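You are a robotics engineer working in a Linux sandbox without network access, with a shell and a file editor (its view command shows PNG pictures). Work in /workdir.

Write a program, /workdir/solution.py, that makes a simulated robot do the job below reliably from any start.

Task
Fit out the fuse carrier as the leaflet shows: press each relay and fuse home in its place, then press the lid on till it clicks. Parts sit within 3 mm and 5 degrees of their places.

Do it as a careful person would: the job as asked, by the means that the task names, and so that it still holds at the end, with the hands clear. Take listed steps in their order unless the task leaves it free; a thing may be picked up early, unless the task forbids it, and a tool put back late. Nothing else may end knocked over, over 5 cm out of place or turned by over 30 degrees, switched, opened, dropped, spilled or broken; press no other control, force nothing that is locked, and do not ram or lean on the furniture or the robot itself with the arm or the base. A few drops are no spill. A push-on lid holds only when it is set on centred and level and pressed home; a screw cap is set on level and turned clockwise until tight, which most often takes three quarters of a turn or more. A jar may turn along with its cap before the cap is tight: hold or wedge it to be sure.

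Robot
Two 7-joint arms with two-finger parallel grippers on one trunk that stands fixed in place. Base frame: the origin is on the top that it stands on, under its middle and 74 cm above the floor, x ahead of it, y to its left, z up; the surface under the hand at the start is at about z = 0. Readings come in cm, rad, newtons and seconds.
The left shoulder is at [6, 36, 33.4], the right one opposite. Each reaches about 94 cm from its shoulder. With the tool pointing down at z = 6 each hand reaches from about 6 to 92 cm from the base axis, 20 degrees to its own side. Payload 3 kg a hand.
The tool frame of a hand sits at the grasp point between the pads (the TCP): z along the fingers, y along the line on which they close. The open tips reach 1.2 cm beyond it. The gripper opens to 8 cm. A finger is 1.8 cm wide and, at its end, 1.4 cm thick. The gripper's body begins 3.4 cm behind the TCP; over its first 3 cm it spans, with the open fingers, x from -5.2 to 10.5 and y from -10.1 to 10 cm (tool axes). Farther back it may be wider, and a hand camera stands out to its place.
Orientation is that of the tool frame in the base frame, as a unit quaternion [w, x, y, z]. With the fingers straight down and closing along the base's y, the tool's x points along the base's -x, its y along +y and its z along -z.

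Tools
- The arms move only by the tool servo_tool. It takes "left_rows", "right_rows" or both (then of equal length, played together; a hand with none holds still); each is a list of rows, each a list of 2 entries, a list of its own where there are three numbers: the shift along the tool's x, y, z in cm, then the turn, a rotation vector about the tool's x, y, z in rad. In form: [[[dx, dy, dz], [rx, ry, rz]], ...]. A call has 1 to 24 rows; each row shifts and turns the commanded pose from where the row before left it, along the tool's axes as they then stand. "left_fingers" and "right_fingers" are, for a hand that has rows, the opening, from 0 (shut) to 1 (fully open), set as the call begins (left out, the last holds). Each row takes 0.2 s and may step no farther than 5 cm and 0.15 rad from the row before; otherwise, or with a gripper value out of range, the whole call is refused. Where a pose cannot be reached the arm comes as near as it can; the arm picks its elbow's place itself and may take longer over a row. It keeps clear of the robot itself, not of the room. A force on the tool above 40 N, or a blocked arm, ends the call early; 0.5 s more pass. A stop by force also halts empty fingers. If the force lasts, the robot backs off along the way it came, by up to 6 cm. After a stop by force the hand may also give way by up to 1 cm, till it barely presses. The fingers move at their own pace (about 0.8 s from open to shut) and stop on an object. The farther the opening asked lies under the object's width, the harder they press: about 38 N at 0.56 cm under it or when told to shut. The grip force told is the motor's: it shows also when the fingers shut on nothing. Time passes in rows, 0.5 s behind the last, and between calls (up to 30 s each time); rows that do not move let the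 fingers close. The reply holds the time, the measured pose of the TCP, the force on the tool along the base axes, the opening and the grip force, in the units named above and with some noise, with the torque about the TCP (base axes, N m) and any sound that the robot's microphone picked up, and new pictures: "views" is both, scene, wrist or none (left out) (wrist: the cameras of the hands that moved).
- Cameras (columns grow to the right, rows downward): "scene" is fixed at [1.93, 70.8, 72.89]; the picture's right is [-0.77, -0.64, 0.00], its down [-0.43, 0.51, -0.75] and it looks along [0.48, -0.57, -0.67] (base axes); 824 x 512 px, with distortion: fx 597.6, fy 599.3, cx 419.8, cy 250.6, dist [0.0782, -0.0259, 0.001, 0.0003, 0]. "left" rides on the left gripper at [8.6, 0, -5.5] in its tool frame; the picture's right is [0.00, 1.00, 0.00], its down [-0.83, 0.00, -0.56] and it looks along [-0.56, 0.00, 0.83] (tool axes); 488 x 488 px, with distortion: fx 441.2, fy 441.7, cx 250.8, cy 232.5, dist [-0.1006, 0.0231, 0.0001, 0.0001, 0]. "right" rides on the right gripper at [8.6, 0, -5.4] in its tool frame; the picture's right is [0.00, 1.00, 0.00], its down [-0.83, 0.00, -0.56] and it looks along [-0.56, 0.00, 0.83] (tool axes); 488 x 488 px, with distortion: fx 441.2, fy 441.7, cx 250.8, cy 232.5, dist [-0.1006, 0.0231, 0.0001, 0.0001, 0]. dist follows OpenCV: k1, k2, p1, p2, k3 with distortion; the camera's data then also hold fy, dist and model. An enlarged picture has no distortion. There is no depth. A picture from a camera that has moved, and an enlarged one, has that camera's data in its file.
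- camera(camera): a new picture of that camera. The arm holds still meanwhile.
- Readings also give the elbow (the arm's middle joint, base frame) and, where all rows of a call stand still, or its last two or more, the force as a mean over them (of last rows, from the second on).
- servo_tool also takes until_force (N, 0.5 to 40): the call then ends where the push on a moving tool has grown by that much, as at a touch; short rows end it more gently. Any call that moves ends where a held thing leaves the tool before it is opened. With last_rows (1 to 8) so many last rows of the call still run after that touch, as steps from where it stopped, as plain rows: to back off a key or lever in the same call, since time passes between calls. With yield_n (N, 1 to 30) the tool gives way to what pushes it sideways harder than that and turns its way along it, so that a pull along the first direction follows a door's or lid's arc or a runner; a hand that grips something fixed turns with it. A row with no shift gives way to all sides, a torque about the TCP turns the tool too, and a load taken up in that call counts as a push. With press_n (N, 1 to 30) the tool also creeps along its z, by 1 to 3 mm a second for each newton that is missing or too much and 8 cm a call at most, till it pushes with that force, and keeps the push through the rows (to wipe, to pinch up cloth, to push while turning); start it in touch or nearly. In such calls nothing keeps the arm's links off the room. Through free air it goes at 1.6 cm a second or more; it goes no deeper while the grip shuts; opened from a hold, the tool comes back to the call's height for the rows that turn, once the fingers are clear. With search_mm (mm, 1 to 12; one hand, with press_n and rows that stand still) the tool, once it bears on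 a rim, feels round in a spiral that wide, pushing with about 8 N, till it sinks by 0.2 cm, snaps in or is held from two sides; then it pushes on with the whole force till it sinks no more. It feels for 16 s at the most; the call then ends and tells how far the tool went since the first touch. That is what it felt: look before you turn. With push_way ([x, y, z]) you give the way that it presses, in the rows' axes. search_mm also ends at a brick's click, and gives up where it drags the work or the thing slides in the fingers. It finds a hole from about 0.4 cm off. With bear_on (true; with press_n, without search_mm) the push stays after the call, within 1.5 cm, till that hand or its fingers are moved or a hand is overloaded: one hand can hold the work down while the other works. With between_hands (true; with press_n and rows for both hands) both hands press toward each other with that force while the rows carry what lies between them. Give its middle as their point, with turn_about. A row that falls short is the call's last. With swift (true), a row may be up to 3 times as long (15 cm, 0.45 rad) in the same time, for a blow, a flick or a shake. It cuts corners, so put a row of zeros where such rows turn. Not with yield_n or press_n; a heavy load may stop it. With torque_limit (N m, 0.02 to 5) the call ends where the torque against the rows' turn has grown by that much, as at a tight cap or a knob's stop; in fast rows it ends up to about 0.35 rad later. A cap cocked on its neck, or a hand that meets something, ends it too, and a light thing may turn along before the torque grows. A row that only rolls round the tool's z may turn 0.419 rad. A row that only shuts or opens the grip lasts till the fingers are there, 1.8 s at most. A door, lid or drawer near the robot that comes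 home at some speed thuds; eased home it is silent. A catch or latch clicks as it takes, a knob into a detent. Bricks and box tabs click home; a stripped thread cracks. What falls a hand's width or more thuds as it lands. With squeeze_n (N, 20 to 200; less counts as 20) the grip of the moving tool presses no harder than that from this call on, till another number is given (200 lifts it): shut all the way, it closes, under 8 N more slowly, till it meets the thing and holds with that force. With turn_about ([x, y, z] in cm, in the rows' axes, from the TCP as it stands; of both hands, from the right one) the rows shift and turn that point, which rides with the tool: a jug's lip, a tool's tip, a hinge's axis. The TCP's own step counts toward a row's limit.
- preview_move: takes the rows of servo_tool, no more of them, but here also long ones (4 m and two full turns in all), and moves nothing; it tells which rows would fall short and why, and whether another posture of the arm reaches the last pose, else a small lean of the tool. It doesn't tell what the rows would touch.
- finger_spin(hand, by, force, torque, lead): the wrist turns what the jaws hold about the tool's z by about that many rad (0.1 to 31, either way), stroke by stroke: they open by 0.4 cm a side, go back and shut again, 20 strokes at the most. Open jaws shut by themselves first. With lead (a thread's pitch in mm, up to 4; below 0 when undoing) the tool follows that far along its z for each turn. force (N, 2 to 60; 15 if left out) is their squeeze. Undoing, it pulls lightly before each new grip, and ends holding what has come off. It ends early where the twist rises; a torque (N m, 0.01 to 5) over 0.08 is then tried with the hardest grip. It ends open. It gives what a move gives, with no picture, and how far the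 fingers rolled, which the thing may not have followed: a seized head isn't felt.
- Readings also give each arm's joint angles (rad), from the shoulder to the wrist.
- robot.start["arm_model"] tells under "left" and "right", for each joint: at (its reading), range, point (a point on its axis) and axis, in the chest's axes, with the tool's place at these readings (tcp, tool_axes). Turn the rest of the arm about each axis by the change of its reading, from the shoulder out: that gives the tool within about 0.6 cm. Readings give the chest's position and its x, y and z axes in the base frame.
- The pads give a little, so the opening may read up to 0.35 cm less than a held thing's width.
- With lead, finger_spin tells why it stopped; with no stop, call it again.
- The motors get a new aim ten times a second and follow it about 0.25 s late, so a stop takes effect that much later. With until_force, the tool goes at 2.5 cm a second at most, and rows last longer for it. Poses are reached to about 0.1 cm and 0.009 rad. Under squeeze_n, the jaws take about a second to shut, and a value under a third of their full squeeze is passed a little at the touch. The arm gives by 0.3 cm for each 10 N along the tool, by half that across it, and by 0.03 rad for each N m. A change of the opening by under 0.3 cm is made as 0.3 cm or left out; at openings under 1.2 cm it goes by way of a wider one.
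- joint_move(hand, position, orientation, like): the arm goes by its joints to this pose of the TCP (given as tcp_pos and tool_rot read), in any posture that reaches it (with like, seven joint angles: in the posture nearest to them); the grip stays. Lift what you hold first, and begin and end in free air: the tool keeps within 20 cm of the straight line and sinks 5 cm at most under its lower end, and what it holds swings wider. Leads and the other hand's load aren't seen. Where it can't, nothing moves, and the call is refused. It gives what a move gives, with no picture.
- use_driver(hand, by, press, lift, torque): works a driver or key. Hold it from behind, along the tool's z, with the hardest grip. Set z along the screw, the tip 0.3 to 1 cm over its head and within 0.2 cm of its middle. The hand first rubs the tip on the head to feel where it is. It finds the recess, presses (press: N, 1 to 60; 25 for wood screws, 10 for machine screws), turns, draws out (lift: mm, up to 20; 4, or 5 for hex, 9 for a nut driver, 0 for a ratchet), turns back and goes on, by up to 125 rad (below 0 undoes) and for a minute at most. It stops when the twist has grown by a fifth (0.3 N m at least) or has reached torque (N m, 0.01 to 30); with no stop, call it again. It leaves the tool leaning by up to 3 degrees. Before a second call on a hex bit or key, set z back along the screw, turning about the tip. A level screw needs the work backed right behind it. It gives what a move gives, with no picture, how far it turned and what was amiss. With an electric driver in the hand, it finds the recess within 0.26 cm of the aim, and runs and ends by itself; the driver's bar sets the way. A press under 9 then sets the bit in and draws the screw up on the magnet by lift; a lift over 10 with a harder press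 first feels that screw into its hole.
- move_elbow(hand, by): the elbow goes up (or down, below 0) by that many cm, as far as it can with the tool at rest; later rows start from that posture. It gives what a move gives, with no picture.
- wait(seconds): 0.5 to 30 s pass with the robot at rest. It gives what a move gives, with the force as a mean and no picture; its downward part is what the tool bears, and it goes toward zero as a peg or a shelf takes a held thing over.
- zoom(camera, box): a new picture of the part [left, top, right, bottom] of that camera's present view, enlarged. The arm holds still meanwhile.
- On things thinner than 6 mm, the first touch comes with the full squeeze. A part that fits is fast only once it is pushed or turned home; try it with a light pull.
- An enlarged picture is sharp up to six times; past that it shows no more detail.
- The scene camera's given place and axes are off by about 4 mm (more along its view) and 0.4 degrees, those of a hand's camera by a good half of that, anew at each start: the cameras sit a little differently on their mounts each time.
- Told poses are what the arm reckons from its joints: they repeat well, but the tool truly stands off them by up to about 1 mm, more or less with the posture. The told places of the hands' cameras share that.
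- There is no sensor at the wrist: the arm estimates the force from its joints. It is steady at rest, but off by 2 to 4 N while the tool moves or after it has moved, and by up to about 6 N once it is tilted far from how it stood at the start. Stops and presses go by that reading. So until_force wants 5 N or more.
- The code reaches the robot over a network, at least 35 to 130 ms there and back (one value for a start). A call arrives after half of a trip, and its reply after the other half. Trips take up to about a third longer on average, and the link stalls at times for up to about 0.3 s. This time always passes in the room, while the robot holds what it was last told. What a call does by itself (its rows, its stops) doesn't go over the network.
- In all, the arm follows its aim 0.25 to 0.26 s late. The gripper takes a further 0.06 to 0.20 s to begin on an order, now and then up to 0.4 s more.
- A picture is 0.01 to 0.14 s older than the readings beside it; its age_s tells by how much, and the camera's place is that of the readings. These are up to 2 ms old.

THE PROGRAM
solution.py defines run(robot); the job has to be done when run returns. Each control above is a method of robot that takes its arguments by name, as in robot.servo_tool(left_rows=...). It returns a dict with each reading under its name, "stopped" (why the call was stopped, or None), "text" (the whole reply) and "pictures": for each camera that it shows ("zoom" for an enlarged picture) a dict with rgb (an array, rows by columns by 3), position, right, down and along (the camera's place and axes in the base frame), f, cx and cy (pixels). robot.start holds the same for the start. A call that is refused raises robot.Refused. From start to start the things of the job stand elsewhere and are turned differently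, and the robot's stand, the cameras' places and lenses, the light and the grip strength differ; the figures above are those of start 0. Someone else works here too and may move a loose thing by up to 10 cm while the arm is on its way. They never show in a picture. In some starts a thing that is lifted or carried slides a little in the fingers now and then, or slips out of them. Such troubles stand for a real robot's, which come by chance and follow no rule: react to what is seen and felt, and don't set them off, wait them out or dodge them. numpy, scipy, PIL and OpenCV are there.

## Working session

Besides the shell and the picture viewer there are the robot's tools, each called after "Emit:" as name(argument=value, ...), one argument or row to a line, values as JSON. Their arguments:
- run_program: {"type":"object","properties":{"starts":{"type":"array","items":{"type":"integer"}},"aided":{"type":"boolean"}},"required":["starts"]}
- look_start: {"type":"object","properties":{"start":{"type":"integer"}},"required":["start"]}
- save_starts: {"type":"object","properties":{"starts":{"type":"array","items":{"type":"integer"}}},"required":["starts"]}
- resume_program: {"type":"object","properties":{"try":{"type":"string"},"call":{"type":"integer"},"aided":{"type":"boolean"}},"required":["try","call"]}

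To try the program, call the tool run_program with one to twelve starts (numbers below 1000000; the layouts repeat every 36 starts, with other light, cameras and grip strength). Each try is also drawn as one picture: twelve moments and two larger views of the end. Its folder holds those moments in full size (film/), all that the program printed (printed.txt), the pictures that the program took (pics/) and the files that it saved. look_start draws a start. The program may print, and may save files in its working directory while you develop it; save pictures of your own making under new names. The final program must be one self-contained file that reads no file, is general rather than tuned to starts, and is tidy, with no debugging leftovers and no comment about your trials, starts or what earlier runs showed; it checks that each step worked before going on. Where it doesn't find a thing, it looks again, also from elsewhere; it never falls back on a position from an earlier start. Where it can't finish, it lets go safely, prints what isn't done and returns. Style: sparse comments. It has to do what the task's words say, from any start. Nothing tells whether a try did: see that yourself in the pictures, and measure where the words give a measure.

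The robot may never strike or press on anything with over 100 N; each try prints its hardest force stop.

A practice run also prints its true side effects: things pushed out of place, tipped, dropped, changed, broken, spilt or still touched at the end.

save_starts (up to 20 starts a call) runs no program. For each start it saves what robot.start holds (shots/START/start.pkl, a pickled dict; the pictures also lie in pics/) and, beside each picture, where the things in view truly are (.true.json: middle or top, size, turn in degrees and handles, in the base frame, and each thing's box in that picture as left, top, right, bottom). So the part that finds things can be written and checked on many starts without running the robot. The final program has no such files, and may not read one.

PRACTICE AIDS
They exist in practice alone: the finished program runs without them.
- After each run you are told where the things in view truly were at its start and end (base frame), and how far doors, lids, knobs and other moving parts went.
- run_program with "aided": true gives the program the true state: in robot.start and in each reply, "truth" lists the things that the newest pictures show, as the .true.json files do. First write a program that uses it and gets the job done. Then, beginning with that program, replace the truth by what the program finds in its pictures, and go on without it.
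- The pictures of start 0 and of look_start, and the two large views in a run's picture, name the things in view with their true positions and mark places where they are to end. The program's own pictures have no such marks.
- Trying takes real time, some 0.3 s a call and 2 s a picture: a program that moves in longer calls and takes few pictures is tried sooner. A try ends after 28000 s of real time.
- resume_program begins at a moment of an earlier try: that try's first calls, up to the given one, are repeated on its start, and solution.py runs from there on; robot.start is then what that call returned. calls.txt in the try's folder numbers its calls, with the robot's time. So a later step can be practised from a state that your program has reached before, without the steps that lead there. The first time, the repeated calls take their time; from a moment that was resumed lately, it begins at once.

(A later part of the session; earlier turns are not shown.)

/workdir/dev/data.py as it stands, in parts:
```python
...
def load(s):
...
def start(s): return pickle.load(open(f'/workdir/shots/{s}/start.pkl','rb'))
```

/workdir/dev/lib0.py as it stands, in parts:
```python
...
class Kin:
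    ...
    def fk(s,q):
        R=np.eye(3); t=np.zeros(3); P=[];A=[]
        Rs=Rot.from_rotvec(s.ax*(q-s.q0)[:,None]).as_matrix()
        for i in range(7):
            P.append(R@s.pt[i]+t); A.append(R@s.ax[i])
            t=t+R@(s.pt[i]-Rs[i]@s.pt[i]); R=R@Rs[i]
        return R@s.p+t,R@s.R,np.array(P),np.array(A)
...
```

View /workdir/tmp/a.png

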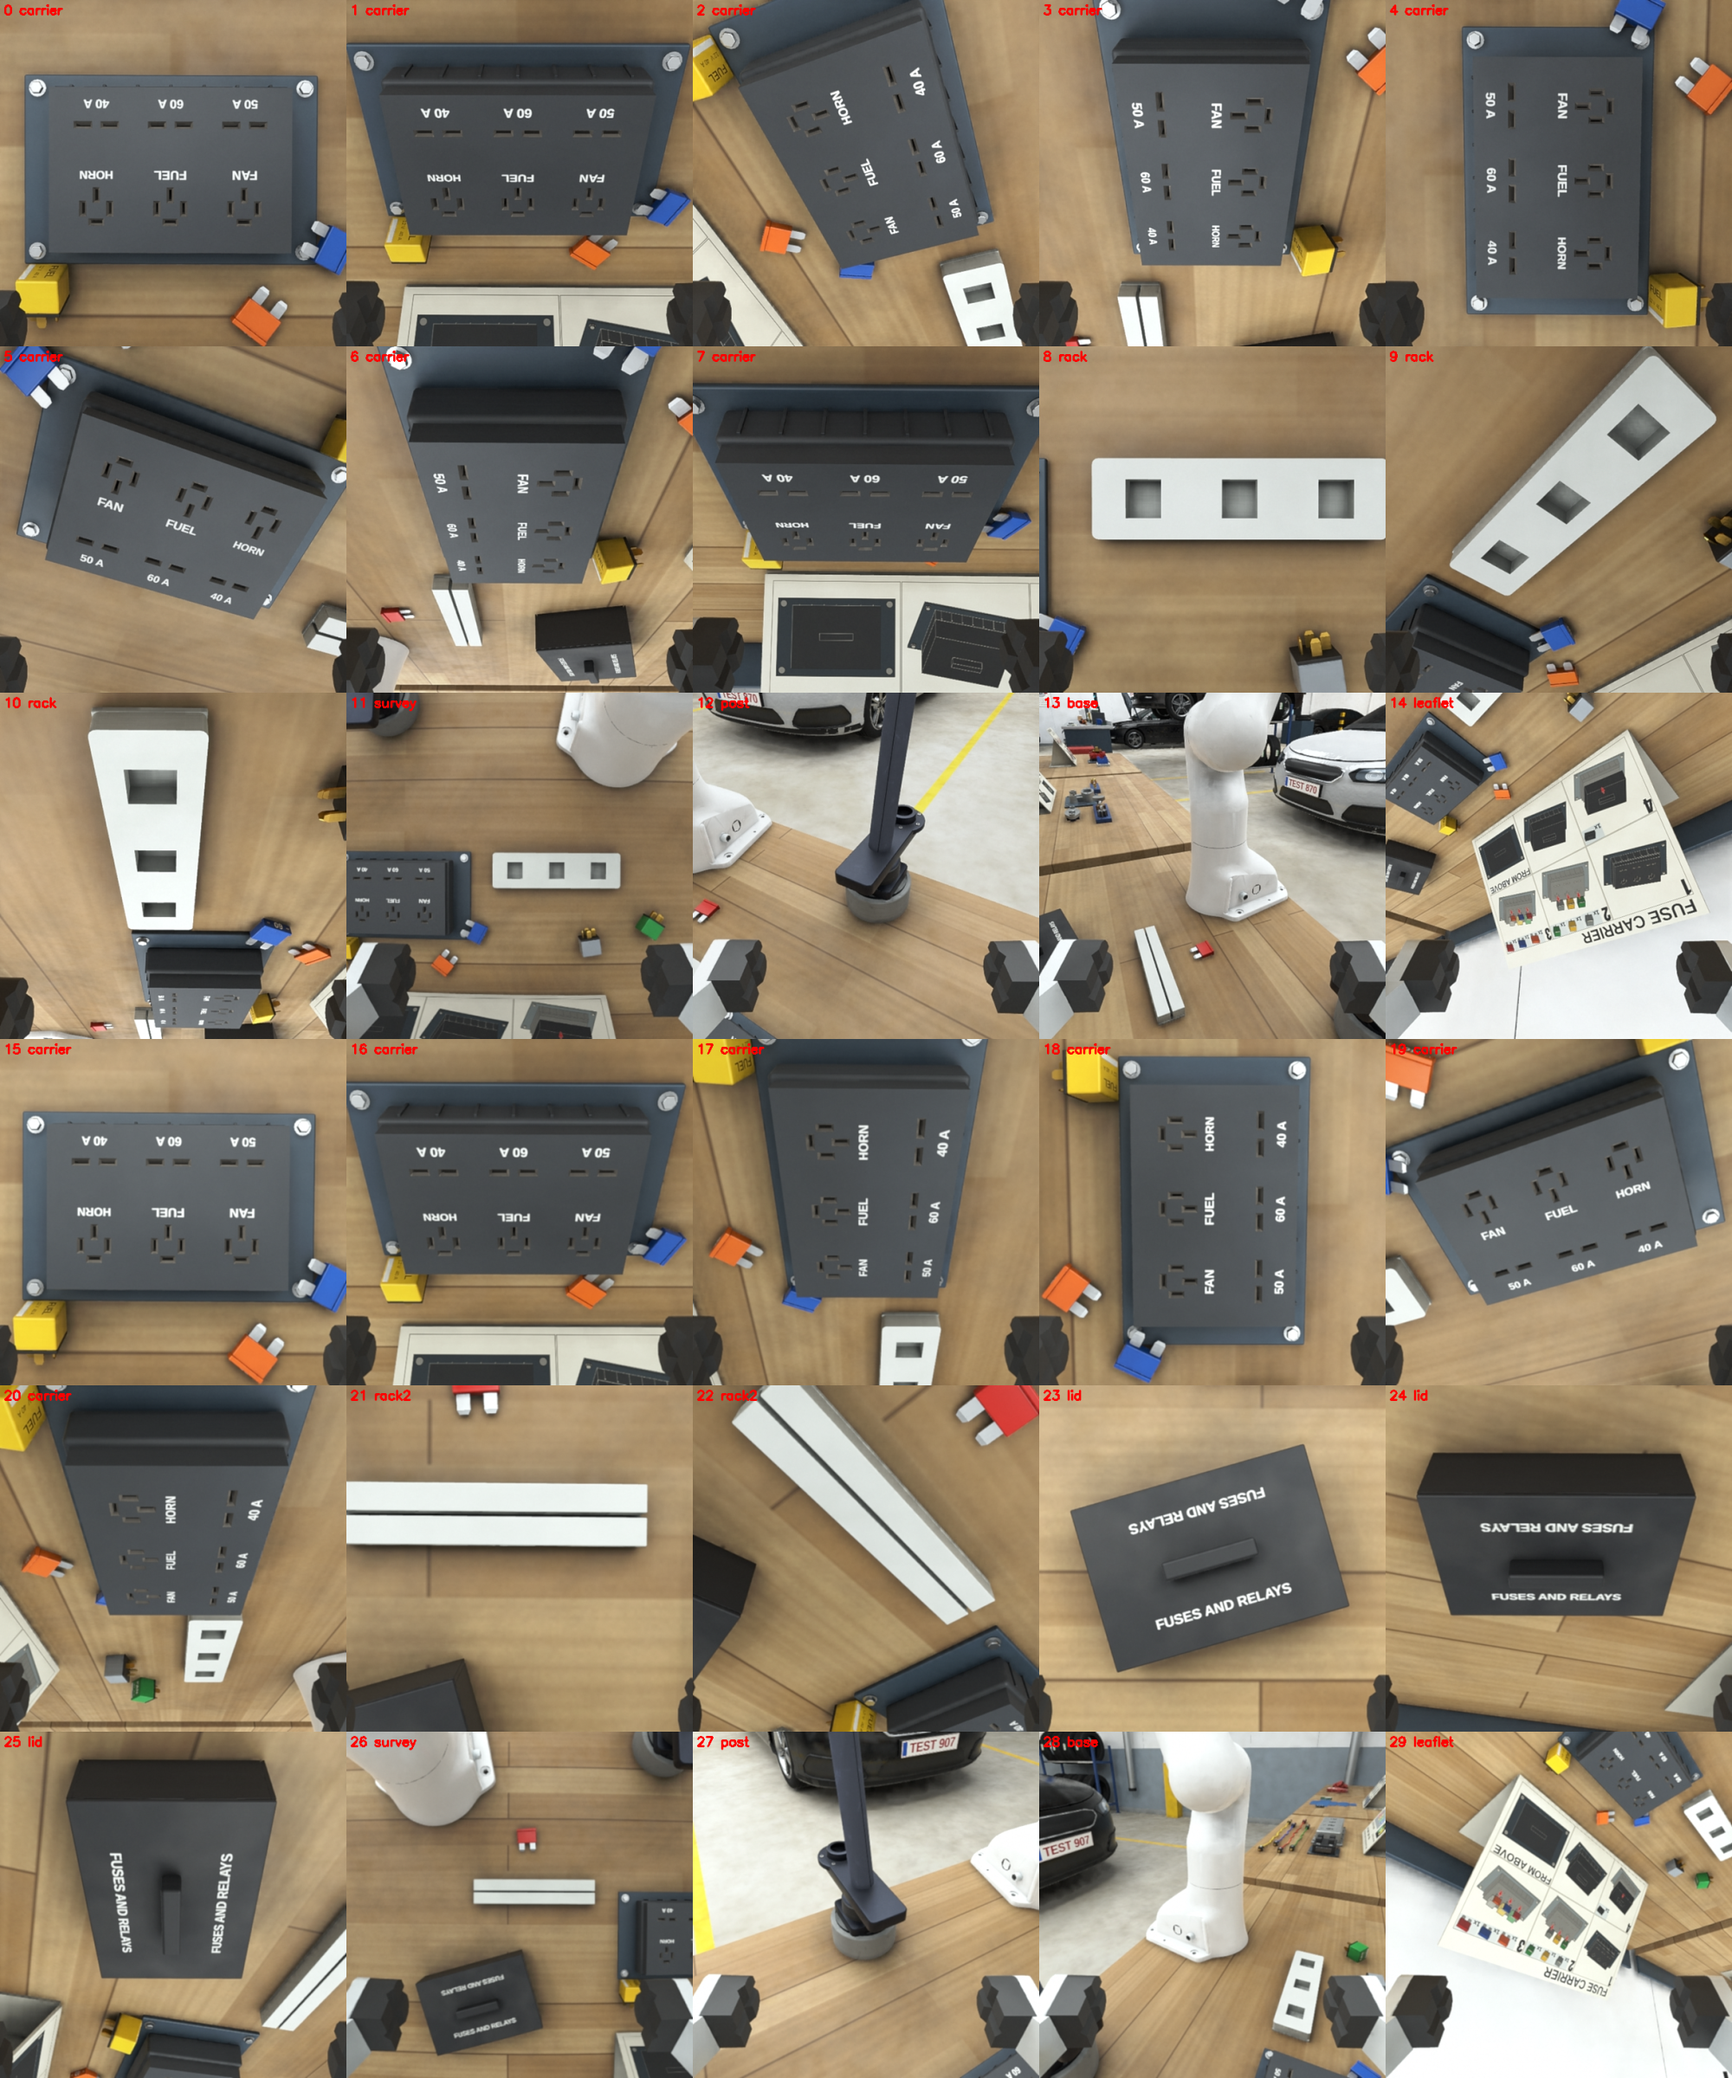

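View /workdir/tmp/b.png

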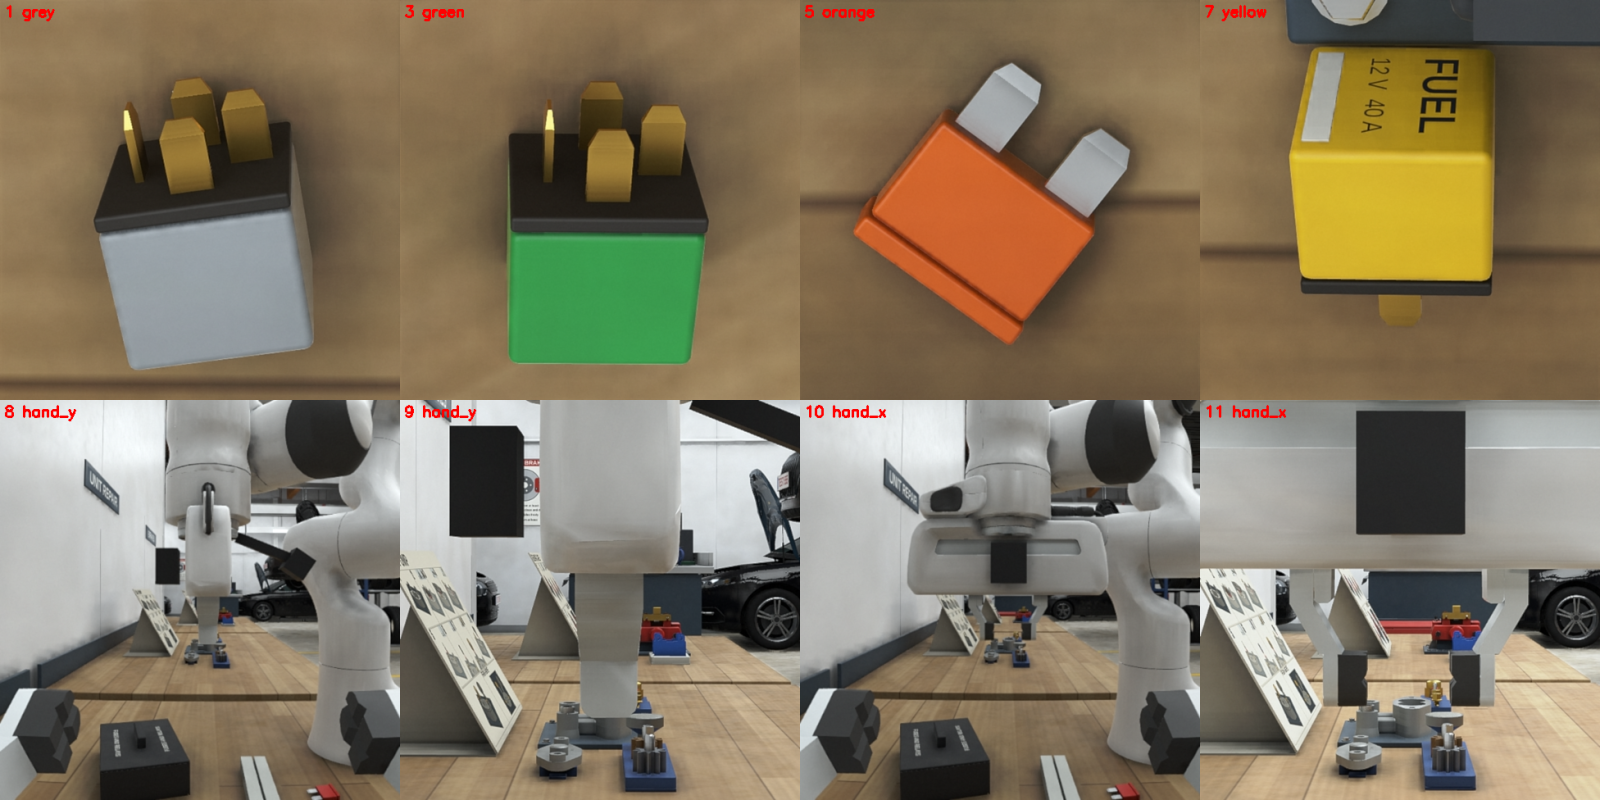

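```bash
cd /workdir && python - <<'E'
import pickle,numpy as np
np.set_printoptions(precision=3,suppress=True,linewidth=150)
s=pickle.load(open('shots/0/start.pkl','rb'))
print(s.keys())
for h in('left','right'):
    m=s['arm_model'][h]
    for k,v in m.items(): print(h,k,np.array(v))
import sys; sys.path.insert(0,'dev')
exec(open('dev/lib0.py').read())
for h in('left','right'):
    k=Kin(s,h); p,R,P,A=k.fk(np.zeros(7)); print(p,R,P,A,sep='\n')
E
cat runs/008_start0/calls.txt | head -30; cat dev/e5.py
```

```text
dict_keys(['stopped', 'text', 'time_s', 'left_tcp_pos', 'left_tool_rot', 'left_force', 'left_ft_torque', 'left_finger_gap', 'left_finger_force', 'left_joint angles', 'left_elbow', 'right_tcp_pos', 'right_tool_rot', 'right_force', 'right_ft_torque', 'right_finger_gap', 'right_finger_force', 'right_joint angles', 'right_elbow', 'chest position', 'chest axes', 'pictures', 'arm_model'])
left at [-0.16  -0.177  0.01   2.249  0.002  1.07  -0.15 ]
left range [[-2.862  2.862]
 [-1.728  1.728]
 [-2.862  2.862]
 [ 0.105  3.037]
 [-2.862  2.862]
 [-0.576  3.124]
 [-3.648  2.077]]
left point [[ 6.   36.    0.  ]
 [ 6.   36.    0.  ]
 [ 0.49 35.11 31.11]
 [ 8.52 36.32 32.56]
 [45.74 41.94 21.36]
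 [45.74 41.94 21.36]
 [54.44 43.25 10.65]]
left axis [[ 0.     0.    -1.   ]
 [-0.159  0.987  0.   ]
 [ 0.174  0.028 -0.984]
 [-0.149  0.989  0.002]
 [-0.867 -0.131  0.48 ]
 [-0.15   0.989  0.   ]
 [ 0.     0.     1.   ]]
left slides [False False False False False False False]
left tcp [54.44 43.25  0.65]
left tool_axes [[-1. -0.  0.]
 [-0.  1. -0.]
 [-0. -0. -1.]]
right at [ 0.701  0.348 -0.227  1.667  0.084  1.135  0.453]
right range [[-2.862  2.862]
 [-1.728  1.728]
 [-2.862  2.862]
 [ 0.105  3.037]
 [-2.862  2.862]
 [-0.576  3.124]
 [-3.648  2.077]]
right point [[  6.   -36.     0.  ]
 [  6.   -36.     0.  ]
 [ 14.25 -29.04  29.7 ]
 [ 21.22 -25.59  26.96]
 [ 55.36  -8.26  18.22]
 [ 55.36  -8.26  18.22]
 [ 63.29  -4.42   7.53]]
right axis [[ 0.     0.     1.   ]
 [-0.645  0.764  0.   ]
 [ 0.261  0.22   0.94 ]
 [-0.467  0.881 -0.077]
 [ 0.816  0.396 -0.422]
 [-0.436  0.9   -0.   ]
 [ 0.001 -0.    -1.   ]]
right slides [False False False False False False False]
right tcp [63.29 -4.42 -2.47]
right tool_axes [[-1.     0.001 -0.001]
 [ 0.001  1.    -0.   ]
 [ 0.001 -0.    -1.   ]]
[ -2.8    36.006 124.093]
[[ 1.  0.  0.]
 [-0.  1. -0.]
 [-0.  0.  1.]]
[[  6.01   36.01   33.39 ]
 [  6.01   36.01   33.39 ]
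 [  6.009  36.007  64.997]
 [ 14.258  36.011  64.99 ]
 [  6.005  36.012 103.386]
 [  6.005  36.012 103.386]
 [ -2.797  36.006 114.093]]
[[ 0.  0. -1.]
 [ 0.  1.  0.]
 [-0.  0. -1.]
 [ 0.  1.  0.]
 [-0.  0. -1.]
 [ 0.  1.  0.]
 [-0.  0. -1.]]
[ -2.786 -35.994 124.082]
[[ 1. -0. -0.]
 [ 0.  1. -0.]
 [ 0.  0.  1.]]
[[  6.01  -35.99   33.39 ]
 [  6.01  -35.99   33.39 ]
 [  6.017 -35.989  64.991]
 [ 14.262 -35.991  64.993]
 [  6.016 -35.991 103.389]
 [  6.016 -35.991 103.389]
 [ -2.791 -35.995 114.082]]
[[ 0.  0.  1.]
 [-0.  1.  0.]
 [ 0. -0.  1.]
 [-0.  1.  0.]
 [ 0.  0.  1.]
 [-0.  1.  0.]
 [-0. -0.  1.]]
1 1.0 s servo_tool
2 2.2 s servo_tool
3 5.7 s joint_move
4 7.8 s joint_move
5 9.4 s servo_tool
6 12.1 s joint_move
7 13.1 s servo_tool
8 15.5 s servo_tool
9 16.6 s wait
10 17.5 s servo_tool
11 18.8 s servo_tool
12 19.8 s servo_tool
13 22.7 s servo_tool
14 23.8 s wait
15 24.6 s servo_tool
16 25.7 s servo_tool
17 27.1 s servo_tool
18 28.1 s servo_tool
19 30.7 s servo_tool
20 31.8 s wait
21 32.6 s servo_tool
22 34.2 s servo_tool
23 38.3 s joint_move
24 38.4 s preview_move
25 39.5 s servo_tool
26 39.6 s preview_move
27 40.9 s servo_tool
28 42.9 s servo_tool
29 43.0 s preview_move
30 44.4 s servo_tool
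def touch(b,h,p,R,depth):
    b.move(h,p,R)
    o=b.move(h,np.array(p)-[0,0,depth],R,step=.15,until_force=6)
    o=b.upd(b.r.wait(seconds=.5)); print('   ',o[h+'_tcp_pos'],o[h+'_force'])
    b.move(h,p,R)
def pv(b,h,p,R=None,step=.5):
    rows=b.rows(h,np.array(p,float),b.pose(h)[1] if R is None else R,step=step,turn=1)
    print('PV',h,b.pose(h)[0],'->',p,len(rows),b.r.preview_move(**{h+'_rows':rows[:24]})['text'])
def run(robot):
    b=Bot(robot)
    for h in ('left','right'): b.move(h,b.pose(h)[0]*[1,1,0]+[0,0,42])
    jmove(b,'right',[40,-55,36],down(0))
    jmove(b,'left',[30,10,34],down(0))
    b.grip('left',0)
    jmove(b,'left',[29,3,12],down(0))
    touch(b,'left',[29.5,1,6.5],down(0),2)
    b.move('left',[21,3,8]); touch(b,'left',[21,3,2.5],down(0),2)
    b.move('left',[21,3,8]);b.move('left',[26.5,-12,8]); touch(b,'left',[25,-12,4],down(0),2)
    b.move('left',[21,3,10])
    jmove(b,'left',[20,0,10],down(180))
    pv(b,'left',[8,0,10])
    b.move('left',[20,0,3],down(180)); pv(b,'left',[8,0,3])
    b.move('left',[20,0,14]); b.move('left',[10,15,14],down(180))
    pv(b,'left',[2,15,3],step=1)
    b.move('left',[20,0,14]); 
    jmove(b,'left',[25,-18,8],down(0))
    pv(b,'left',[13,-30,3],step=.8)
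    jmove(b,'left',[30,10,34],down(0))
    jmove(b,'left',[40,55,36],down(0))
    jmove(b,'right',[30,-10,34],down(0))
    b.grip('right',0)
    jmove(b,'right',[29,3,12],down(0))
    touch(b,'right',[29.5,1,6.5],down(0),2)
    b.move('right',[21,3,8]); touch(b,'right',[21,3,2.5],down(0),2)
    b.move('right',[21,3,8]);b.move('right',[26.5,21,8]); touch(b,'right',[27.5,21,4],down(0),2)
    b.grip('right',1)
    b.move('right',[20,21,8]); touch(b,'right',[20,15,2.5],down(0),2)
```

```bash
mkdir -p /workdir/src && cd /workdir && cat > src/a_math.py <<'E'
"""Fits out the fuse carrier: three relays, three fuses, then the lid. Lengths are in cm."""
import itertools

import cv2
import numpy as np
from scipy.optimize import least_squares
from scipy.spatial.transform import Rotation

X, Y, Z = np.eye(3)
HANDS = ('left', 'right')
OTHER = {'left': 'right', 'right': 'left'}
SIDE = {'left': 1.0, 'right': -1.0}


class Setback(Exception):
    """A step did not work out and may be tried again."""


# ---------------------------------------------------------------- poses

def unit(v):
    v = np.asarray(v, float)
    return v / np.linalg.norm(v, axis=-1, keepdims=True)


def pose(p=(0, 0, 0), R=np.eye(3)):
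    T = np.eye(4)
    T[:3, :3], T[:3, 3] = R, p
    return T


def shift(x=0.0, y=0.0, z=0.0):
    return pose((x, y, z))


def turn(axis, degrees):
    return pose(R=Rotation.from_rotvec(np.radians(degrees) * np.asarray(axis, float)).as_matrix())


def inv(T):
    return pose(-T[:3, :3].T @ T[:3, 3], T[:3, :3].T)


def apply(T, points):
    return np.asarray(points, float) @ T[:3, :3].T + T[:3, 3]


def rotvec(T):
    return Rotation.from_matrix(T[..., :3, :3]).as_rotvec()


def nudged(T, d):
    """T shifted by d[:3] and turned by d[3:] along its own axes."""
    return T @ pose(d[:3], cv2.Rodrigues(np.asarray(d[3:6], float))[0])


def gap_between(A, B):
    """Distance in cm and angle in degrees between two poses."""
    D = inv(A) @ B
    return np.linalg.norm(D[:3, 3]), np.degrees(np.linalg.norm(rotvec(D)))


def heading(v):
    return np.degrees(np.arctan2(v[1], v[0]))


def flat(x, y, yaw=0.0, z=0.0):
    return shift(x, y, z) @ turn(Z, yaw)


def hand_down(p, yaw=0.0, pitch=0.0):
    """Fingers down; at yaw 0 the camera is on the robot's side, and a positive pitch raises it."""
    return pose(p) @ turn(Z, yaw) @ turn(Y, 180 + pitch)

E
cat > src/b_kin.py <<'E'

# ---------------------------------------------------------------- arm kinematics

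class Chain:
    """Forward and inverse kinematics of one arm, for many postures at once."""

    def __init__(self, start, hand):
        model = start['arm_model'][hand]
        chest = np.array(start['chest position'], float)
        self.at = np.array(model['at'], float)
        self.low, self.high = np.array(model['range'], float).T
        self.points = np.array(model['point'], float) + chest
        self.axes = unit(model['axis'])
        self.tool = pose(np.array(model['tcp']) + chest,
                         Rotation.from_matrix(np.array(model['tool_axes']).T).as_matrix())
        self.skew = np.cross(np.eye(3), self.axes[:, None])
        self.skew2 = self.skew @ self.skew

    def forward(self, q):
        """Tool poses, joint points and joint axes for postures q of shape (n, 7)."""
        d = (q - self.at)[..., None, None]
        turns = np.eye(3) + np.sin(d) * self.skew + (1 - np.cos(d)) * self.skew2
        R, t = np.tile(np.eye(3), (len(q), 1, 1)), np.zeros((len(q), 3))
        points, axes = np.empty((2, len(q), 7, 3))
        for i in range(7):
            points[:, i], axes[:, i] = R @ self.points[i] + t, R @ self.axes[i]
            R = R @ turns[:, i]
            t = points[:, i] - R @ self.points[i]
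        T = np.tile(np.eye(4), (len(q), 1, 1))
        T[:, :3, :3], T[:, :3, 3] = R @ self.tool[:3, :3], R @ self.tool[:3, 3] + t
        return T, points, axes

    def spread(self, q):
        return (2 * q - self.low - self.high) / (self.high - self.low)

    def strain(self, q):
        """Small for postures that are far from the joints' ends and keep the elbow up."""
        u = self.spread(q)
        return (u ** 8).sum(-1) + 0.25 * q[..., 2] ** 2 + 0.1 * q[..., 4] ** 2 + 0.1 * u[..., 6] ** 2

    def solve(self, goals, q, steps=40, relax=True):
        """Postures that reach the goals, found from q, and which of them do."""
        q = np.array(q, float)
        for step in range(steps):
            T, points, axes = self.forward(q)
            error = np.c_[(goals[:, :3, 3] - T[:, :3, 3]) / 30,
                          Rotation.from_matrix(goals[:, :3, :3] @ T[:, :3, :3].swapaxes(1, 2)).as_rotvec()]
            Jt = np.concatenate([np.cross(axes, T[:, None, :3, 3] - points) / 30, axes], 2)
            J = Jt.swapaxes(1, 2)
            drift = np.zeros_like(q)
            if relax and step < steps - 8:
                drift = -0.8 * self.spread(q) ** 7 - q * [0, 0, 0.15, 0, 0.06, 0, 0]
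            rest = error[..., None] - J @ drift[..., None]
            dq = drift + (Jt @ np.linalg.solve(J @ Jt + 1e-3 * np.eye(6), rest))[..., 0]
            dq /= np.maximum(1, np.abs(dq).max(1, keepdims=True) / 0.5)
            q = np.clip(q + dq, self.low + 0.06, self.high - 0.06)
        return q, np.linalg.norm(error, axis=1) < 3e-3

    def postures(self, goals):
        """The least strained posture for each goal, and its strain (infinite if out of reach)."""
        goals = np.asarray(goals).reshape(-1, 4, 4)
        reach = goals[:, :3, 3] - 20 * goals[:, :3, 2] - self.points[0]
        seeds = np.tile([0, 0.1, 0, 2.0, 0, 1.0, 0.0], (len(goals), 4, 1))
        seeds[:, :, 0] = np.arctan2(reach[:, 1:2], reach[:, :1]) * self.axes[0, 2]
        seeds[:, :, 6] = -3.0, -1.5, 0.0, 1.5
        q, ok = self.solve(np.repeat(goals, 4, 0), seeds.reshape(-1, 7))
        strain = np.where(ok, self.strain(q), np.inf).reshape(-1, 4)
        best = np.arange(len(goals)), strain.argmin(1)
        return q.reshape(-1, 4, 7)[best], strain[best]

E
cat > tmp/hk.py <<'E'
import pickle,time
exec(open('src/a_math.py').read()); exec(open('src/b_kin.py').read())
np.set_printoptions(precision=2,suppress=True,linewidth=170)
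s=pickle.load(open('shots/0/start.pkl','rb'))
C={h:Chain(s,h) for h in HANDS}
print(C['left'].forward(np.zeros((1,7)))[0])
for A in HANDS:
  B=OTHER[A]; sg=SIDE[A]
  for x,z in((26,18),(34,18)):
   for beta in(30,45,60):
    for yaw in (-30,0,30):
      u=np.array([0,sg*np.sin(np.radians(beta)),-np.cos(np.radians(beta))]); w=np.array([0,-sg*np.cos(np.radians(beta)),-np.sin(np.radians(beta))])
      F=flat(x,0,yaw*sg,z)@pose(R=np.c_[u,np.cross(w,u),w])
      TA=F@turn(Y,-10)
      TB=[F@shift(-2)@turn(Y,90)@turn(Z,a) for a in(90,270,0,180)]
      t=time.time(); qa,sa=C[A].postures(TA); qb,sb=C[B].postures(TB)
      print(A,x,z,beta,yaw,sa,qa[0],sb,[round(T[0,0]) for T in TB[:2]],qb[0] if sb[0]>sb[1] else qb[1],round(time.time()-t,2))
E
python tmp/hk.py
```

```text
[[[  1.     0.     0.    -2.8 ]
  [ -0.     1.    -0.    36.01]
  [ -0.     0.     1.   124.09]
  [  0.     0.     0.     1.  ]]]
left 26 18 30 -30 [0.47] [ 0.65  0.03  0.02  2.7   1.56  1.2  -2.71] [0.63 0.67 0.65 0.66] [1, -1] [ 1.25 -0.18  0.1   2.87  1.25 -0.14  0.59] 0.02
left 26 18 30 0 [1.22] [ 0.88 -0.12 -0.04  2.89  2.27  0.96 -2.84] [0.78 0.49 0.72 0.49] [1, -1] [ 1.54 -0.29 -0.4   2.87  1.06  0.12 -3.05] 0.02
left 26 18 30 30 [inf] [ 0.96 -0.18  0.11  2.95  2.8   0.85 -3.13] [0.84 0.27 0.37 0.29] [1, -1] [ 1.87 -0.4  -0.98  2.81  0.42  0.39 -3.15] 0.02
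left 26 18 45 -30 [0.42] [ 0.82 -0.08 -0.02  2.72  1.47  0.92 -2.52] [1.6  1.56 1.59 1.57] [1, -1] [ 2.05 -0.57 -1.26  2.82 -2.42  0.36  0.35] 0.02
left 26 18 45 0 [0.94] [ 0.97 -0.17  0.01  2.82  2.18  0.59 -2.64] [1.77 0.7  0.74 0.74] [1, -1] [ 2.19 -0.5  -1.18  2.68  2.3  -0.    1.74] 0.02
left 26 18 45 30 [2.37] [-0.09 -0.88  1.55  2.85  2.72  0.62 -1.87] [1.18 0.33 0.38 0.37] [1, -1] [ 2.11 -0.82 -1.5   2.86 -0.13  0.28 -2.94] 0.02
left 26 18 60 -30 [0.34] [ 0.96 -0.14 -0.03  2.73  1.26  0.67 -2.25] [inf inf inf inf] [1, -1] [ 1.82 -0.4  -0.89  2.9  -2.8   0.55 -2.01] 0.02
left 26 18 60 0 [0.61] [ 1.12 -0.16 -0.01  2.76  1.89  0.3  -2.26] [1.77 1.01 1.03 1.09] [1, -1] [ 1.65 -0.32 -0.77  2.86  2.18  0.53  1.88] 0.02
left 26 18 60 30 [1.4] [-0.1  -0.64  1.47  2.77  2.24  0.39 -1.65] [1.43 0.37 0.39 0.43] [1, -1] [ 2.09 -1.16 -1.75  2.85 -0.4   0.29 -2.94] 0.02
left 34 18 30 -30 [0.31] [ 0.47  0.17  0.06  2.51  1.41  1.25 -2.65] [0.49 0.39 0.75 0.38] [1, -1] [ 1.34 -0.1  -0.23  2.73  1.24 -0.05 -2.76] 0.02
left 34 18 30 0 [0.74] [ 0.66  0.02 -0.    2.72  2.06  1.   -2.77] [0.62 0.26 0.45 0.26] [1, -1] [ 1.2  -0.14 -0.27  2.7   1.09  0.31 -3.23] 0.02
left 34 18 30 30 [inf] [ 0.81 -0.05  0.06  2.79  2.8   0.83 -3.04] [1.03 0.13 0.21 0.14] [1, -1] [ 1.07 -0.07 -0.29  2.58  0.84  0.67 -3.57] 0.02
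left 34 18 45 -30 [0.26] [ 0.61  0.07  0.02  2.54  1.31  1.   -2.49] [2.2  1.33 1.35 1.39] [1, -1] [ 1.05 -0.09 -0.1   2.58  2.73  0.15  1.91] 0.02
left 34 18 45 0 [0.59] [ 0.8  -0.05 -0.01  2.68  1.94  0.67 -2.55] [1.31 0.42 0.47 0.45] [1, -1] [ 2.18 -0.68 -1.52  2.87  0.12 -0.15 -2.76] 0.02
left 34 18 45 30 [inf] [ 0.63 -0.06  0.28  2.65  2.8   0.43 -2.94] [ inf 0.17 0.22 0.21] [1, -1] [ 0.74 -0.02 -0.07  2.56  1.14  0.87 -3.59] 0.02
left 34 18 60 -30 [0.2] [ 0.74  0.    0.01  2.56  1.12  0.77 -2.26] [2.95  inf  inf  inf] [1, -1] [-0.85 -1.06  1.58  2.98 -0.49 -0.52 -3.59] 0.02
left 34 18 60 0 [0.39] [ 0.92 -0.06 -0.01  2.64  1.64  0.41 -2.18] [1.12 0.58 0.6  0.65] [1, -1] [-0.84  0.86  1.15  2.83 -0.87 -0.37 -2.2 ] 0.02
left 34 18 60 30 [1.16] [ 0.69  0.07  0.08  2.87 -0.36 -0.51  0.1 ] [ inf 0.21 0.23 0.26] [1, -1] [ 0.4   0.07  0.16  2.53  1.3   1.1  -3.59] 0.02
right 26 18 30 -30 [0.47] [ 0.65  0.03  0.02  2.71  1.56  1.2  -2.71] [0.68 0.63 0.65 0.66] [-1, 1] [ 1.24 -0.18  0.11  2.87  1.25 -0.14  0.6 ] 0.02
right 26 18 30 0 [1.22] [ 0.88 -0.12 -0.04  2.89  2.27  0.96 -2.84] [0.49 0.78 0.72 0.49] [-1, 1] [ 1.53 -0.29 -0.4   2.87  1.06  0.12 -3.05] 0.02
right 26 18 30 30 [inf] [ 0.96 -0.18  0.11  2.95  2.8   0.85 -3.13] [0.27 0.84 0.37 0.29] [-1, 1] [ 1.87 -0.4  -0.98  2.81  0.42  0.39 -3.15] 0.02
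right 26 18 45 -30 [0.42] [ 0.82 -0.08 -0.02  2.72  1.47  0.92 -2.52] [1.56 1.6  1.58 1.57] [-1, 1] [ 2.05 -0.57 -1.26  2.82 -2.42  0.36  0.35] 0.02
right 26 18 45 0 [0.94] [ 0.97 -0.17  0.01  2.82  2.18  0.59 -2.64] [0.7  1.77 0.74 0.74] [-1, 1] [ 2.19 -0.5  -1.18  2.68  2.3  -0.01  1.74] 0.02
right 26 18 45 30 [2.37] [-0.09 -0.88  1.55  2.85  2.72  0.62 -1.87] [0.34 1.18 0.38 0.37] [-1, 1] [ 2.11 -0.82 -1.5   2.86 -0.13  0.28 -2.93] 0.02
right 26 18 60 -30 [0.34] [ 0.96 -0.14 -0.03  2.73  1.26  0.67 -2.25] [inf inf inf inf] [-1, 1] [ 2.8  -0.6  -1.8   2.98  0.24 -0.52 -2.15] 0.02
right 26 18 60 0 [0.61] [ 1.12 -0.16 -0.01  2.76  1.89  0.3  -2.26] [1.01 1.77 1.03 1.09] [-1, 1] [ 1.64 -0.32 -0.77  2.86  2.18  0.53  1.88] 0.02
right 26 18 60 30 [1.4] [-0.1  -0.64  1.47  2.77  2.24  0.39 -1.65] [0.37 1.43 0.39 0.43] [-1, 1] [ 2.09 -1.16 -1.75  2.85 -0.4   0.29 -2.94] 0.02
right 34 18 30 -30 [0.31] [ 0.47  0.17  0.06  2.51  1.41  1.25 -2.65] [0.39 0.49 0.75 0.38] [-1, 1] [ 1.34 -0.1  -0.23  2.73  1.24 -0.05 -2.76] 0.02
right 34 18 30 0 [0.74] [ 0.66  0.02 -0.    2.72  2.06  1.   -2.76] [0.26 0.62 0.45 0.26] [-1, 1] [ 1.2  -0.14 -0.27  2.7   1.09  0.31 -3.23] 0.02
right 34 18 30 30 [inf] [ 0.81 -0.05  0.06  2.79  2.8   0.83 -3.04] [0.13 1.03 0.21 0.14] [-1, 1] [ 1.07 -0.07 -0.28  2.58  0.84  0.67 -3.57] 0.02
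right 34 18 45 -30 [0.26] [ 0.61  0.07  0.02  2.54  1.31  1.   -2.49] [1.33 2.2  1.35 1.39] [-1, 1] [ 1.05 -0.09 -0.09  2.58  2.73  0.15  1.91] 0.02
right 34 18 45 0 [0.59] [ 0.8  -0.05 -0.01  2.68  1.94  0.67 -2.55] [0.42 1.31 0.47 0.45] [-1, 1] [ 2.18 -0.68 -1.52  2.87  0.12 -0.15 -2.75] 0.02
right 34 18 45 30 [inf] [ 0.63 -0.06  0.28  2.65  2.8   0.43 -2.94] [0.17  inf 0.22 0.21] [-1, 1] [ 0.74 -0.02 -0.07  2.56  1.14  0.87 -3.59] 0.02
right 34 18 60 -30 [0.2] [ 0.74  0.    0.01  2.56  1.12  0.77 -2.26] [ inf 2.95  inf  inf] [-1, 1] [-0.85 -1.06  1.58  2.98 -0.49 -0.52 -3.59] 0.02
right 34 18 60 0 [0.39] [ 0.92 -0.06 -0.01  2.64  1.64  0.41 -2.18] [0.58 1.12 0.6  0.65] [-1, 1] [-0.84  0.86  1.15  2.83 -0.87 -0.37 -2.2 ] 0.02
right 34 18 60 30 [1.16] [ 0.69  0.08  0.08  2.87 -0.36 -0.51  0.1 ] [0.21  inf 0.23 0.26] [-1, 1] [ 0.4   0.07  0.16  2.53  1.3   1.1  -3.59] 0.02
```

```bash
cd /workdir && cat > dev/t_lib.py <<'E'
import pickle
np.set_printoptions(precision=2, suppress=True, linewidth=170)
def from_reading(p,q): return pose(p,Rotation.from_quat([*q[1:],q[0]]).as_matrix())
class Bot:
    def __init__(s,robot):
        s.r=robot; s.last=dict(robot.start); s.log=[]
        st=robot.start if 'arm_model' in robot.start else None
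        s.st=st or pickle.load(open('/workdir/shots/0/start.pkl','rb'))
        s.C={h:Chain(s.st,h) for h in HANDS}
    def upd(s,o): s.last.update(o); return o
    def T(s,h): return from_reading(s.last[h+'_tcp_pos'],s.last[h+'_tool_rot'])
    def show(s,h,tag,o):
        snd=[l for l in o['text'].split('\n') if 'sound' in l.lower() or 'click' in l.lower()]
        print(tag,h,s.last[h+'_tcp_pos'],'F',s.last[h+'_force'],'gap',s.last[h+'_finger_gap'],s.last[h+'_finger_force'],'t',s.last['time_s'],o['stopped'] or '',*snd)
    def move(s,h,G,step=4.,fingers=None,tag='mv',**kw):
        T=s.T(h); D=inv(T)@G; w=rotvec(D); n=max(1,int(np.ceil(max(np.linalg.norm(D[:3,3])/step,np.linalg.norm(w)/.14))))
        rows=[[(Rotation.from_rotvec(-w*i/n).apply(D[:3,3])/n).tolist(),(w/n).tolist()] for i in range(n)]
        for i in range(0,n,24):
            a={h+'_rows':rows[i:i+24]}
            if fingers is not None: a[h+'_fingers']=fingers/8
            o=s.upd(s.r.servo_tool(**a,**kw))
            if o['stopped']: break
        s.show(h,tag,o); return o
    def grip(s,h,g,**kw):
        o=s.upd(s.r.servo_tool(**{h+'_rows':[[[0,0,0],[0,0,0]]],h+'_fingers':g/8},**kw)); s.show(h,'grip',o); return o
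    def press(s,h,n,rows=5,**kw):
        o=s.upd(s.r.servo_tool(**{h+'_rows':[[[0,0,0],[0,0,0]]]*rows},press_n=n,**kw)); s.show(h,f'press{n}',o); return o
    def jm(s,h,G):
        q,st=s.C[h].postures(G); qq=Rotation.from_matrix(G[:3,:3]).as_quat()
        o=s.upd(s.r.joint_move(hand=h,position=G[:3,3].tolist(),orientation=[float(qq[3]),*map(float,qq[:3])],like=q[0].tolist())); s.show(h,'jm',o)
    def pic(s,h,tag,P=None,half=3):
        box=[0,0,488,488]
        if P is not None:
            p=s.st['pictures'][h]; T0=from_reading(s.st[h+'_tcp_pos'],s.st[h+'_tool_rot'])
            Tc=s.T(h)@inv(T0)@pose(p['position'],np.c_[p['right'],p['down'],p['along']]); d=apply(inv(Tc),P); x=d[:2]/d[2]
            u=x*(1-.1*x@x)*441+[251,232]; w=min(244,441*half/d[2]); u=np.clip(u,w,488-w); box=[int(v) for v in(*(u-w),*(u+w))]
        o=s.r.zoom(camera=h,box=box)
        s.log.append(dict(tag=tag,cam=h,pic=o['pictures']['zoom'],truth=o.get('truth'),state={k:v for k,v in s.last.items() if k not in('pictures','arm_model')}))
        for t in o.get('truth',[]):
            if s.watch in t['name']: print('   ',tag,t['name'],t['centre'],t['yaw'],t['tilt'])
        pickle.dump(s.log,open('log.pkl','wb'))
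        return o
def handover(A,x=30,z=18,beta=30,yaw=-30):
    sg=SIDE[A]; u=np.array([0,sg*np.sin(np.radians(beta)),-np.cos(np.radians(beta))]); w=np.array([0,-sg*np.cos(np.radians(beta)),-np.sin(np.radians(beta))])
    return flat(x,0,yaw*sg,z)@pose(R=np.c_[u,np.cross(w,u),w])
E
cat > dev/t1.py <<'E'
def run(robot):
    b=Bot(robot); b.watch='grey'
    b.move('right',shift(z=9)@b.T('right')); b.jm('right',hand_down((30,-30,30)))
    zp=np.array([np.cos(np.radians(9)),np.sin(np.radians(9)),0]); xp=np.cross(zp,Z)
    P=pose(np.array([36.6,31.5,1.4])-.65*zp,np.c_[xp,np.cross(zp,xp),zp])
    G=hand_down(apply(P,[0,0,.4])+[0,0,.3],9,-10)
    b.jm('left',shift(z=8)@G); b.pic('left','hover',P[:3,3])
    b.move('left',G,fingers=4.5,step=2); b.pic('left','at',P[:3,3]); b.grip('left',0)
    PA=inv(b.T('left'))@P
    b.pic('left','gripped',P[:3,3])
    b.move('left',shift(z=12)@G); b.pic('left','lifted',(b.T('left')@PA)[:3,3])
    F=handover('left'); TA=F@turn(Y,-10)
    b.jm('left',TA); P=b.T('left')@PA
    TB=P@shift(z=2.2)@turn(Y,180)
    if TB[0,0]>0: TB=TB@turn(Z,180)
    b.grip('right',4.0); b.jm('right',TB@shift(z=-6))
    b.pic('right','pre'); b.pic('right','pre',apply(P,[0,0,1]))
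    b.move('right',TB,step=1.5); b.pic('right','in',apply(P,[0,0,1]));b.pic('left','in',apply(P,[0,0,1]))
    b.grip('right',0); b.upd(robot.wait(seconds=.5)); print(b.last['left_force'],b.last['right_force'])
    b.pic('left','both',apply(P,[0,0,1]))
    b.grip('left',4.5); b.pic('left','released',apply(P,[0,0,1])); b.pic('right','released',apply(P,[0,0,1]))
    b.move('left',TA@shift(z=-5),step=2); b.pic('left','back',apply(P,[0,0,1]))
    b.move('left',TA@shift(z=-12))
    PB=inv(b.T('right'))@P
    b.jm('left',hand_down((30,35,30)))
    S=shift(32.4,-1.6,4.4)
    b.jm('right',shift(z=6)@S@inv(PB)); b.pic('right','above')
    b.move('right',shift(z=1.8)@S@inv(PB)); b.pic('right','above'); b.pic('right','above',S[:3,3]+[0,0,2])
    o=b.move('right',S@inv(PB),step=.15,until_force=6); print(o['text'])
    b.pic('right','touch',S[:3,3]+[0,0,1])
    for n in(10,15,20,25):
        o=b.press('right',n,8)
    print(o['text'])
    b.pic('right','pressed',S[:3,3]+[0,0,1])
    b.grip('right',3.4); b.move('right',shift(z=5)@b.T('right')); b.pic('right','after',S[:3,3]+[0,0,1])
E
cat src/a_math.py src/b_kin.py dev/t_lib.py dev/t1.py > solution.py
```

```text
(no output)
```

Emit:
run_program(
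  starts=[0],
  aided=true,
)

```text
start 0: the program crashed; ended at 23 s after 13 calls; force stops 2, the hardest at 44 N; side effects: none; picture: runs/013_start0/film.png
truly, at the start (base frame, cm): green fan relay middle [34.0, 41.1, 1.4], turned -33.0 degrees; yellow fuel relay middle [38.8, -5.7, 1.5], turned 0.0 degrees; grey horn relay middle [36.6, 31.5, 1.4], turned 9.0 degrees; blue maxi fuse middle [35.3, 14.1, 0.8], turned 153.0 degrees; orange maxi fuse middle [40.4, 9.5, 0.4], turned 52.0 degrees; fuse carrier lid middle [39.6, -28.3, 3.1], turned 106.0 degrees; leaflet middle [55.0, 13.4, 13.3], turned -90.0 degrees
truly, at the end (base frame, cm): green fan relay middle [34.0, 41.1, 1.4], turned -33.0 degrees; yellow fuel relay middle [38.8, -5.7, 1.5], turned 0.0 degrees; grey horn relay middle [36.6, 31.5, 1.4], turned 9.0 degrees; blue maxi fuse middle [35.3, 14.1, 0.8], turned 153.0 degrees; orange maxi fuse middle [38.8, 8.2, 0.4], turned 12.0 degrees; fuse carrier lid middle [39.6, -28.3, 3.1], turned 106.0 degrees; leaflet middle [50.5, 8.1, 13.3], turned -84.0 degrees
mv right [63.28, -4.49, 39.92] F [2.5, -0.2, 0.3] gap 7.99 0.1 t 1.2 
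jm right [29.98, -30.03, 29.96] F [1.2, 0.6, -0.6] gap 7.99 0.0 t 4.5 
jm left [59.66, 39.74, 23.16] F [-0.6, 1.1, -0.3] gap 7.99 0.1 t 7.7 stopped (left hand): the force on the tool passed its limit at 40 N (the readings are from after the stop); the commanded pose is now the measured one
    hover grey horn relay [36.6, 31.5, 1.4] 9.0 90
mv left [54.07, 37.76, 18.93] F [-0.1, 0.7, 1.4] gap 4.49 0.0 t 9.8 stopped in row 7 (left hand): the force on the tool passed its limit at 44 N (the readings are from after the stop); the commanded pose is now the measured one
    at grey horn relay [36.6, 31.5, 1.4] 9.0 90
grip left [54.09, 37.75, 18.99] F [0.2, 0.4, 1.1] gap 0.0 29.4 t 11.1 
    gripped grey horn relay [36.6, 31.5, 1.4] 9.0 90
mv left [36.31, 31.5, 13.72] F [0.8, -0.4, -0.1] gap 0.0 29.5 t 15.3 
    lifted grey horn relay [36.6, 31.5, 1.4] 9.0 90
jm left [29.97, -0.01, 17.99] F [-0.3, -0.6, 0.1] gap 0.0 29.5 t 21.2 
grip right [29.99, -30.02, 29.96] F [1.4, -0.1, -0.5] gap 3.99 0.1 t 22.4 
Traceback (most recent call last):
  File "solution.py", line 205, in run
    b.grip('right',4.0); b.jm('right',TB@shift(z=-6))
                         ~~~~^^^^^^^^^^^^^^^^^^^^^^^^
  File "solution.py", line 174, in jm
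    o=s.upd(s.r.joint_move(hand=h,position=G[:3,3].tolist(),orientation=[float(qq[3]),*map(float,qq[:3])],like=q[0].tolist())); s.show(h,'jm',o)
            ~~~~~~~~~~~~~~^^^^^^^^^^^^^^^^^^^^^^^^^^^^^^^^^^^^^^^^^^^^^^^^^^^^^^^^^^^^^^^^^^^^^^^^^^^^^^^^^^^^^^^^^^^^^^^^^^^
Refused: it found no way there; nothing moved
```

```bash
cd /workdir && python - <<'E'
s=open('dev/t1.py').read()
s=s.replace("b.jm('right',hand_down((30,-30,30)))","b.jm('right',hand_down((30,-30,30))); b.move('left',shift(z=6)@b.T('left')); b.jm('left',hand_down((32,30,36)))")
s=s.replace("b.jm('right',TB@shift(z=-6))","b.jm('right',TB@shift(z=-12)); b.move('right',TB@shift(z=-6))")
open('dev/t1.py','w').write(s)
E
cat src/a_math.py src/b_kin.py dev/t_lib.py dev/t1.py > solution.py
```

```text
(no output)
```

Emit:
run_program(
  starts=[0],
  aided=true,
)

```text
start 0: the program crashed; ended at 8 s after 5 calls; force stops 0; side effects: none; picture: runs/014_start0/film.png
truly, at the start (base frame, cm): green fan relay middle [34.0, 41.1, 1.4], turned -33.0 degrees; yellow fuel relay middle [38.8, -5.7, 1.5], turned 0.0 degrees; grey horn relay middle [36.6, 31.5, 1.4], turned 9.0 degrees; blue maxi fuse middle [35.3, 14.1, 0.8], turned 153.0 degrees; orange maxi fuse middle [40.4, 9.5, 0.4], turned 52.0 degrees; fuse carrier lid middle [39.6, -28.3, 3.1], turned 106.0 degrees; leaflet middle [55.0, 13.4, 13.3], turned -90.0 degrees
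truly, at the end (base frame, cm): green fan relay middle [34.0, 41.1, 1.4], turned -33.0 degrees; yellow fuel relay middle [38.8, -5.7, 1.5], turned 0.0 degrees; grey horn relay middle [36.6, 31.5, 1.4], turned 9.0 degrees; red maxi fuse middle [15.4, -21.6, 0.4], turned -87.0 degrees; blue maxi fuse middle [35.3, 14.1, 0.8], turned 153.0 degrees; orange maxi fuse middle [40.4, 9.5, 0.4], turned 52.0 degrees; fuse carrier lid middle [39.6, -28.3, 3.1], turned 106.0 degrees; leaflet middle [55.0, 13.4, 13.3], turned -90.0 degrees
mv right [63.27, -4.45, 39.91] F [2.4, -0.2, 0.2] gap 7.99 0.1 t 1.2 
jm right [29.96, -29.98, 29.95] F [1.5, 0.6, -0.7] gap 7.99 0.0 t 4.5 
mv left [54.38, 43.25, 40.05] F [0.6, -0.5, 0.3] gap 7.99 0.1 t 5.5 
jm left [31.95, 29.99, 35.99] F [1.1, 1.5, 1.1] gap 7.99 0.1 t 7.5 
Traceback (most recent call last):
  File "solution.py", line 196, in run
    b.jm('left',shift(z=8)@G); b.pic('left','hover',P[:3,3])
    ~~~~^^^^^^^^^^^^^^^^^^^^^
  File "solution.py", line 174, in jm
    o=s.upd(s.r.joint_move(hand=h,position=G[:3,3].tolist(),orientation=[float(qq[3]),*map(float,qq[:3])],like=q[0].tolist())); s.show(h,'jm',o)
            ~~~~~~~~~~~~~~^^^^^^^^^^^^^^^^^^^^^^^^^^^^^^^^^^^^^^^^^^^^^^^^^^^^^^^^^^^^^^^^^^^^^^^^^^^^^^^^^^^^^^^^^^^^^^^^^^^
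Refused: it found no way there; nothing moved
```

```bash
cd /workdir && cat > tmp/hk.py <<'E'
import pickle,time
exec(open('src/a_math.py').read()); exec(open('src/b_kin.py').read())
np.set_printoptions(precision=2,suppress=True,linewidth=170)
s=pickle.load(open('shots/0/start.pkl','rb'))
C={h:Chain(s,h) for h in HANDS}
print(C['left'].postures([hand_down((32,30,36)),hand_down((36.3,31.5,9.7),9,-10)]))
E
python tmp/hk.py; cat runs/014_start0/calls.txt; ls runs/014_start0
```

```text
(array([[ 0.19, -0.97,  0.03,  2.79,  0.03,  1.32,  0.2 ],
       [ 1.33, -0.52, -1.56,  2.94, -1.56,  0.5 , -3.59]]), array([0.25,  inf]))
1 1.2 s servo_tool
2 4.5 s joint_move
3 5.5 s servo_tool
4 7.5 s joint_move
calls.txt
film
film.png
pics
printed.txt
solution.py
```

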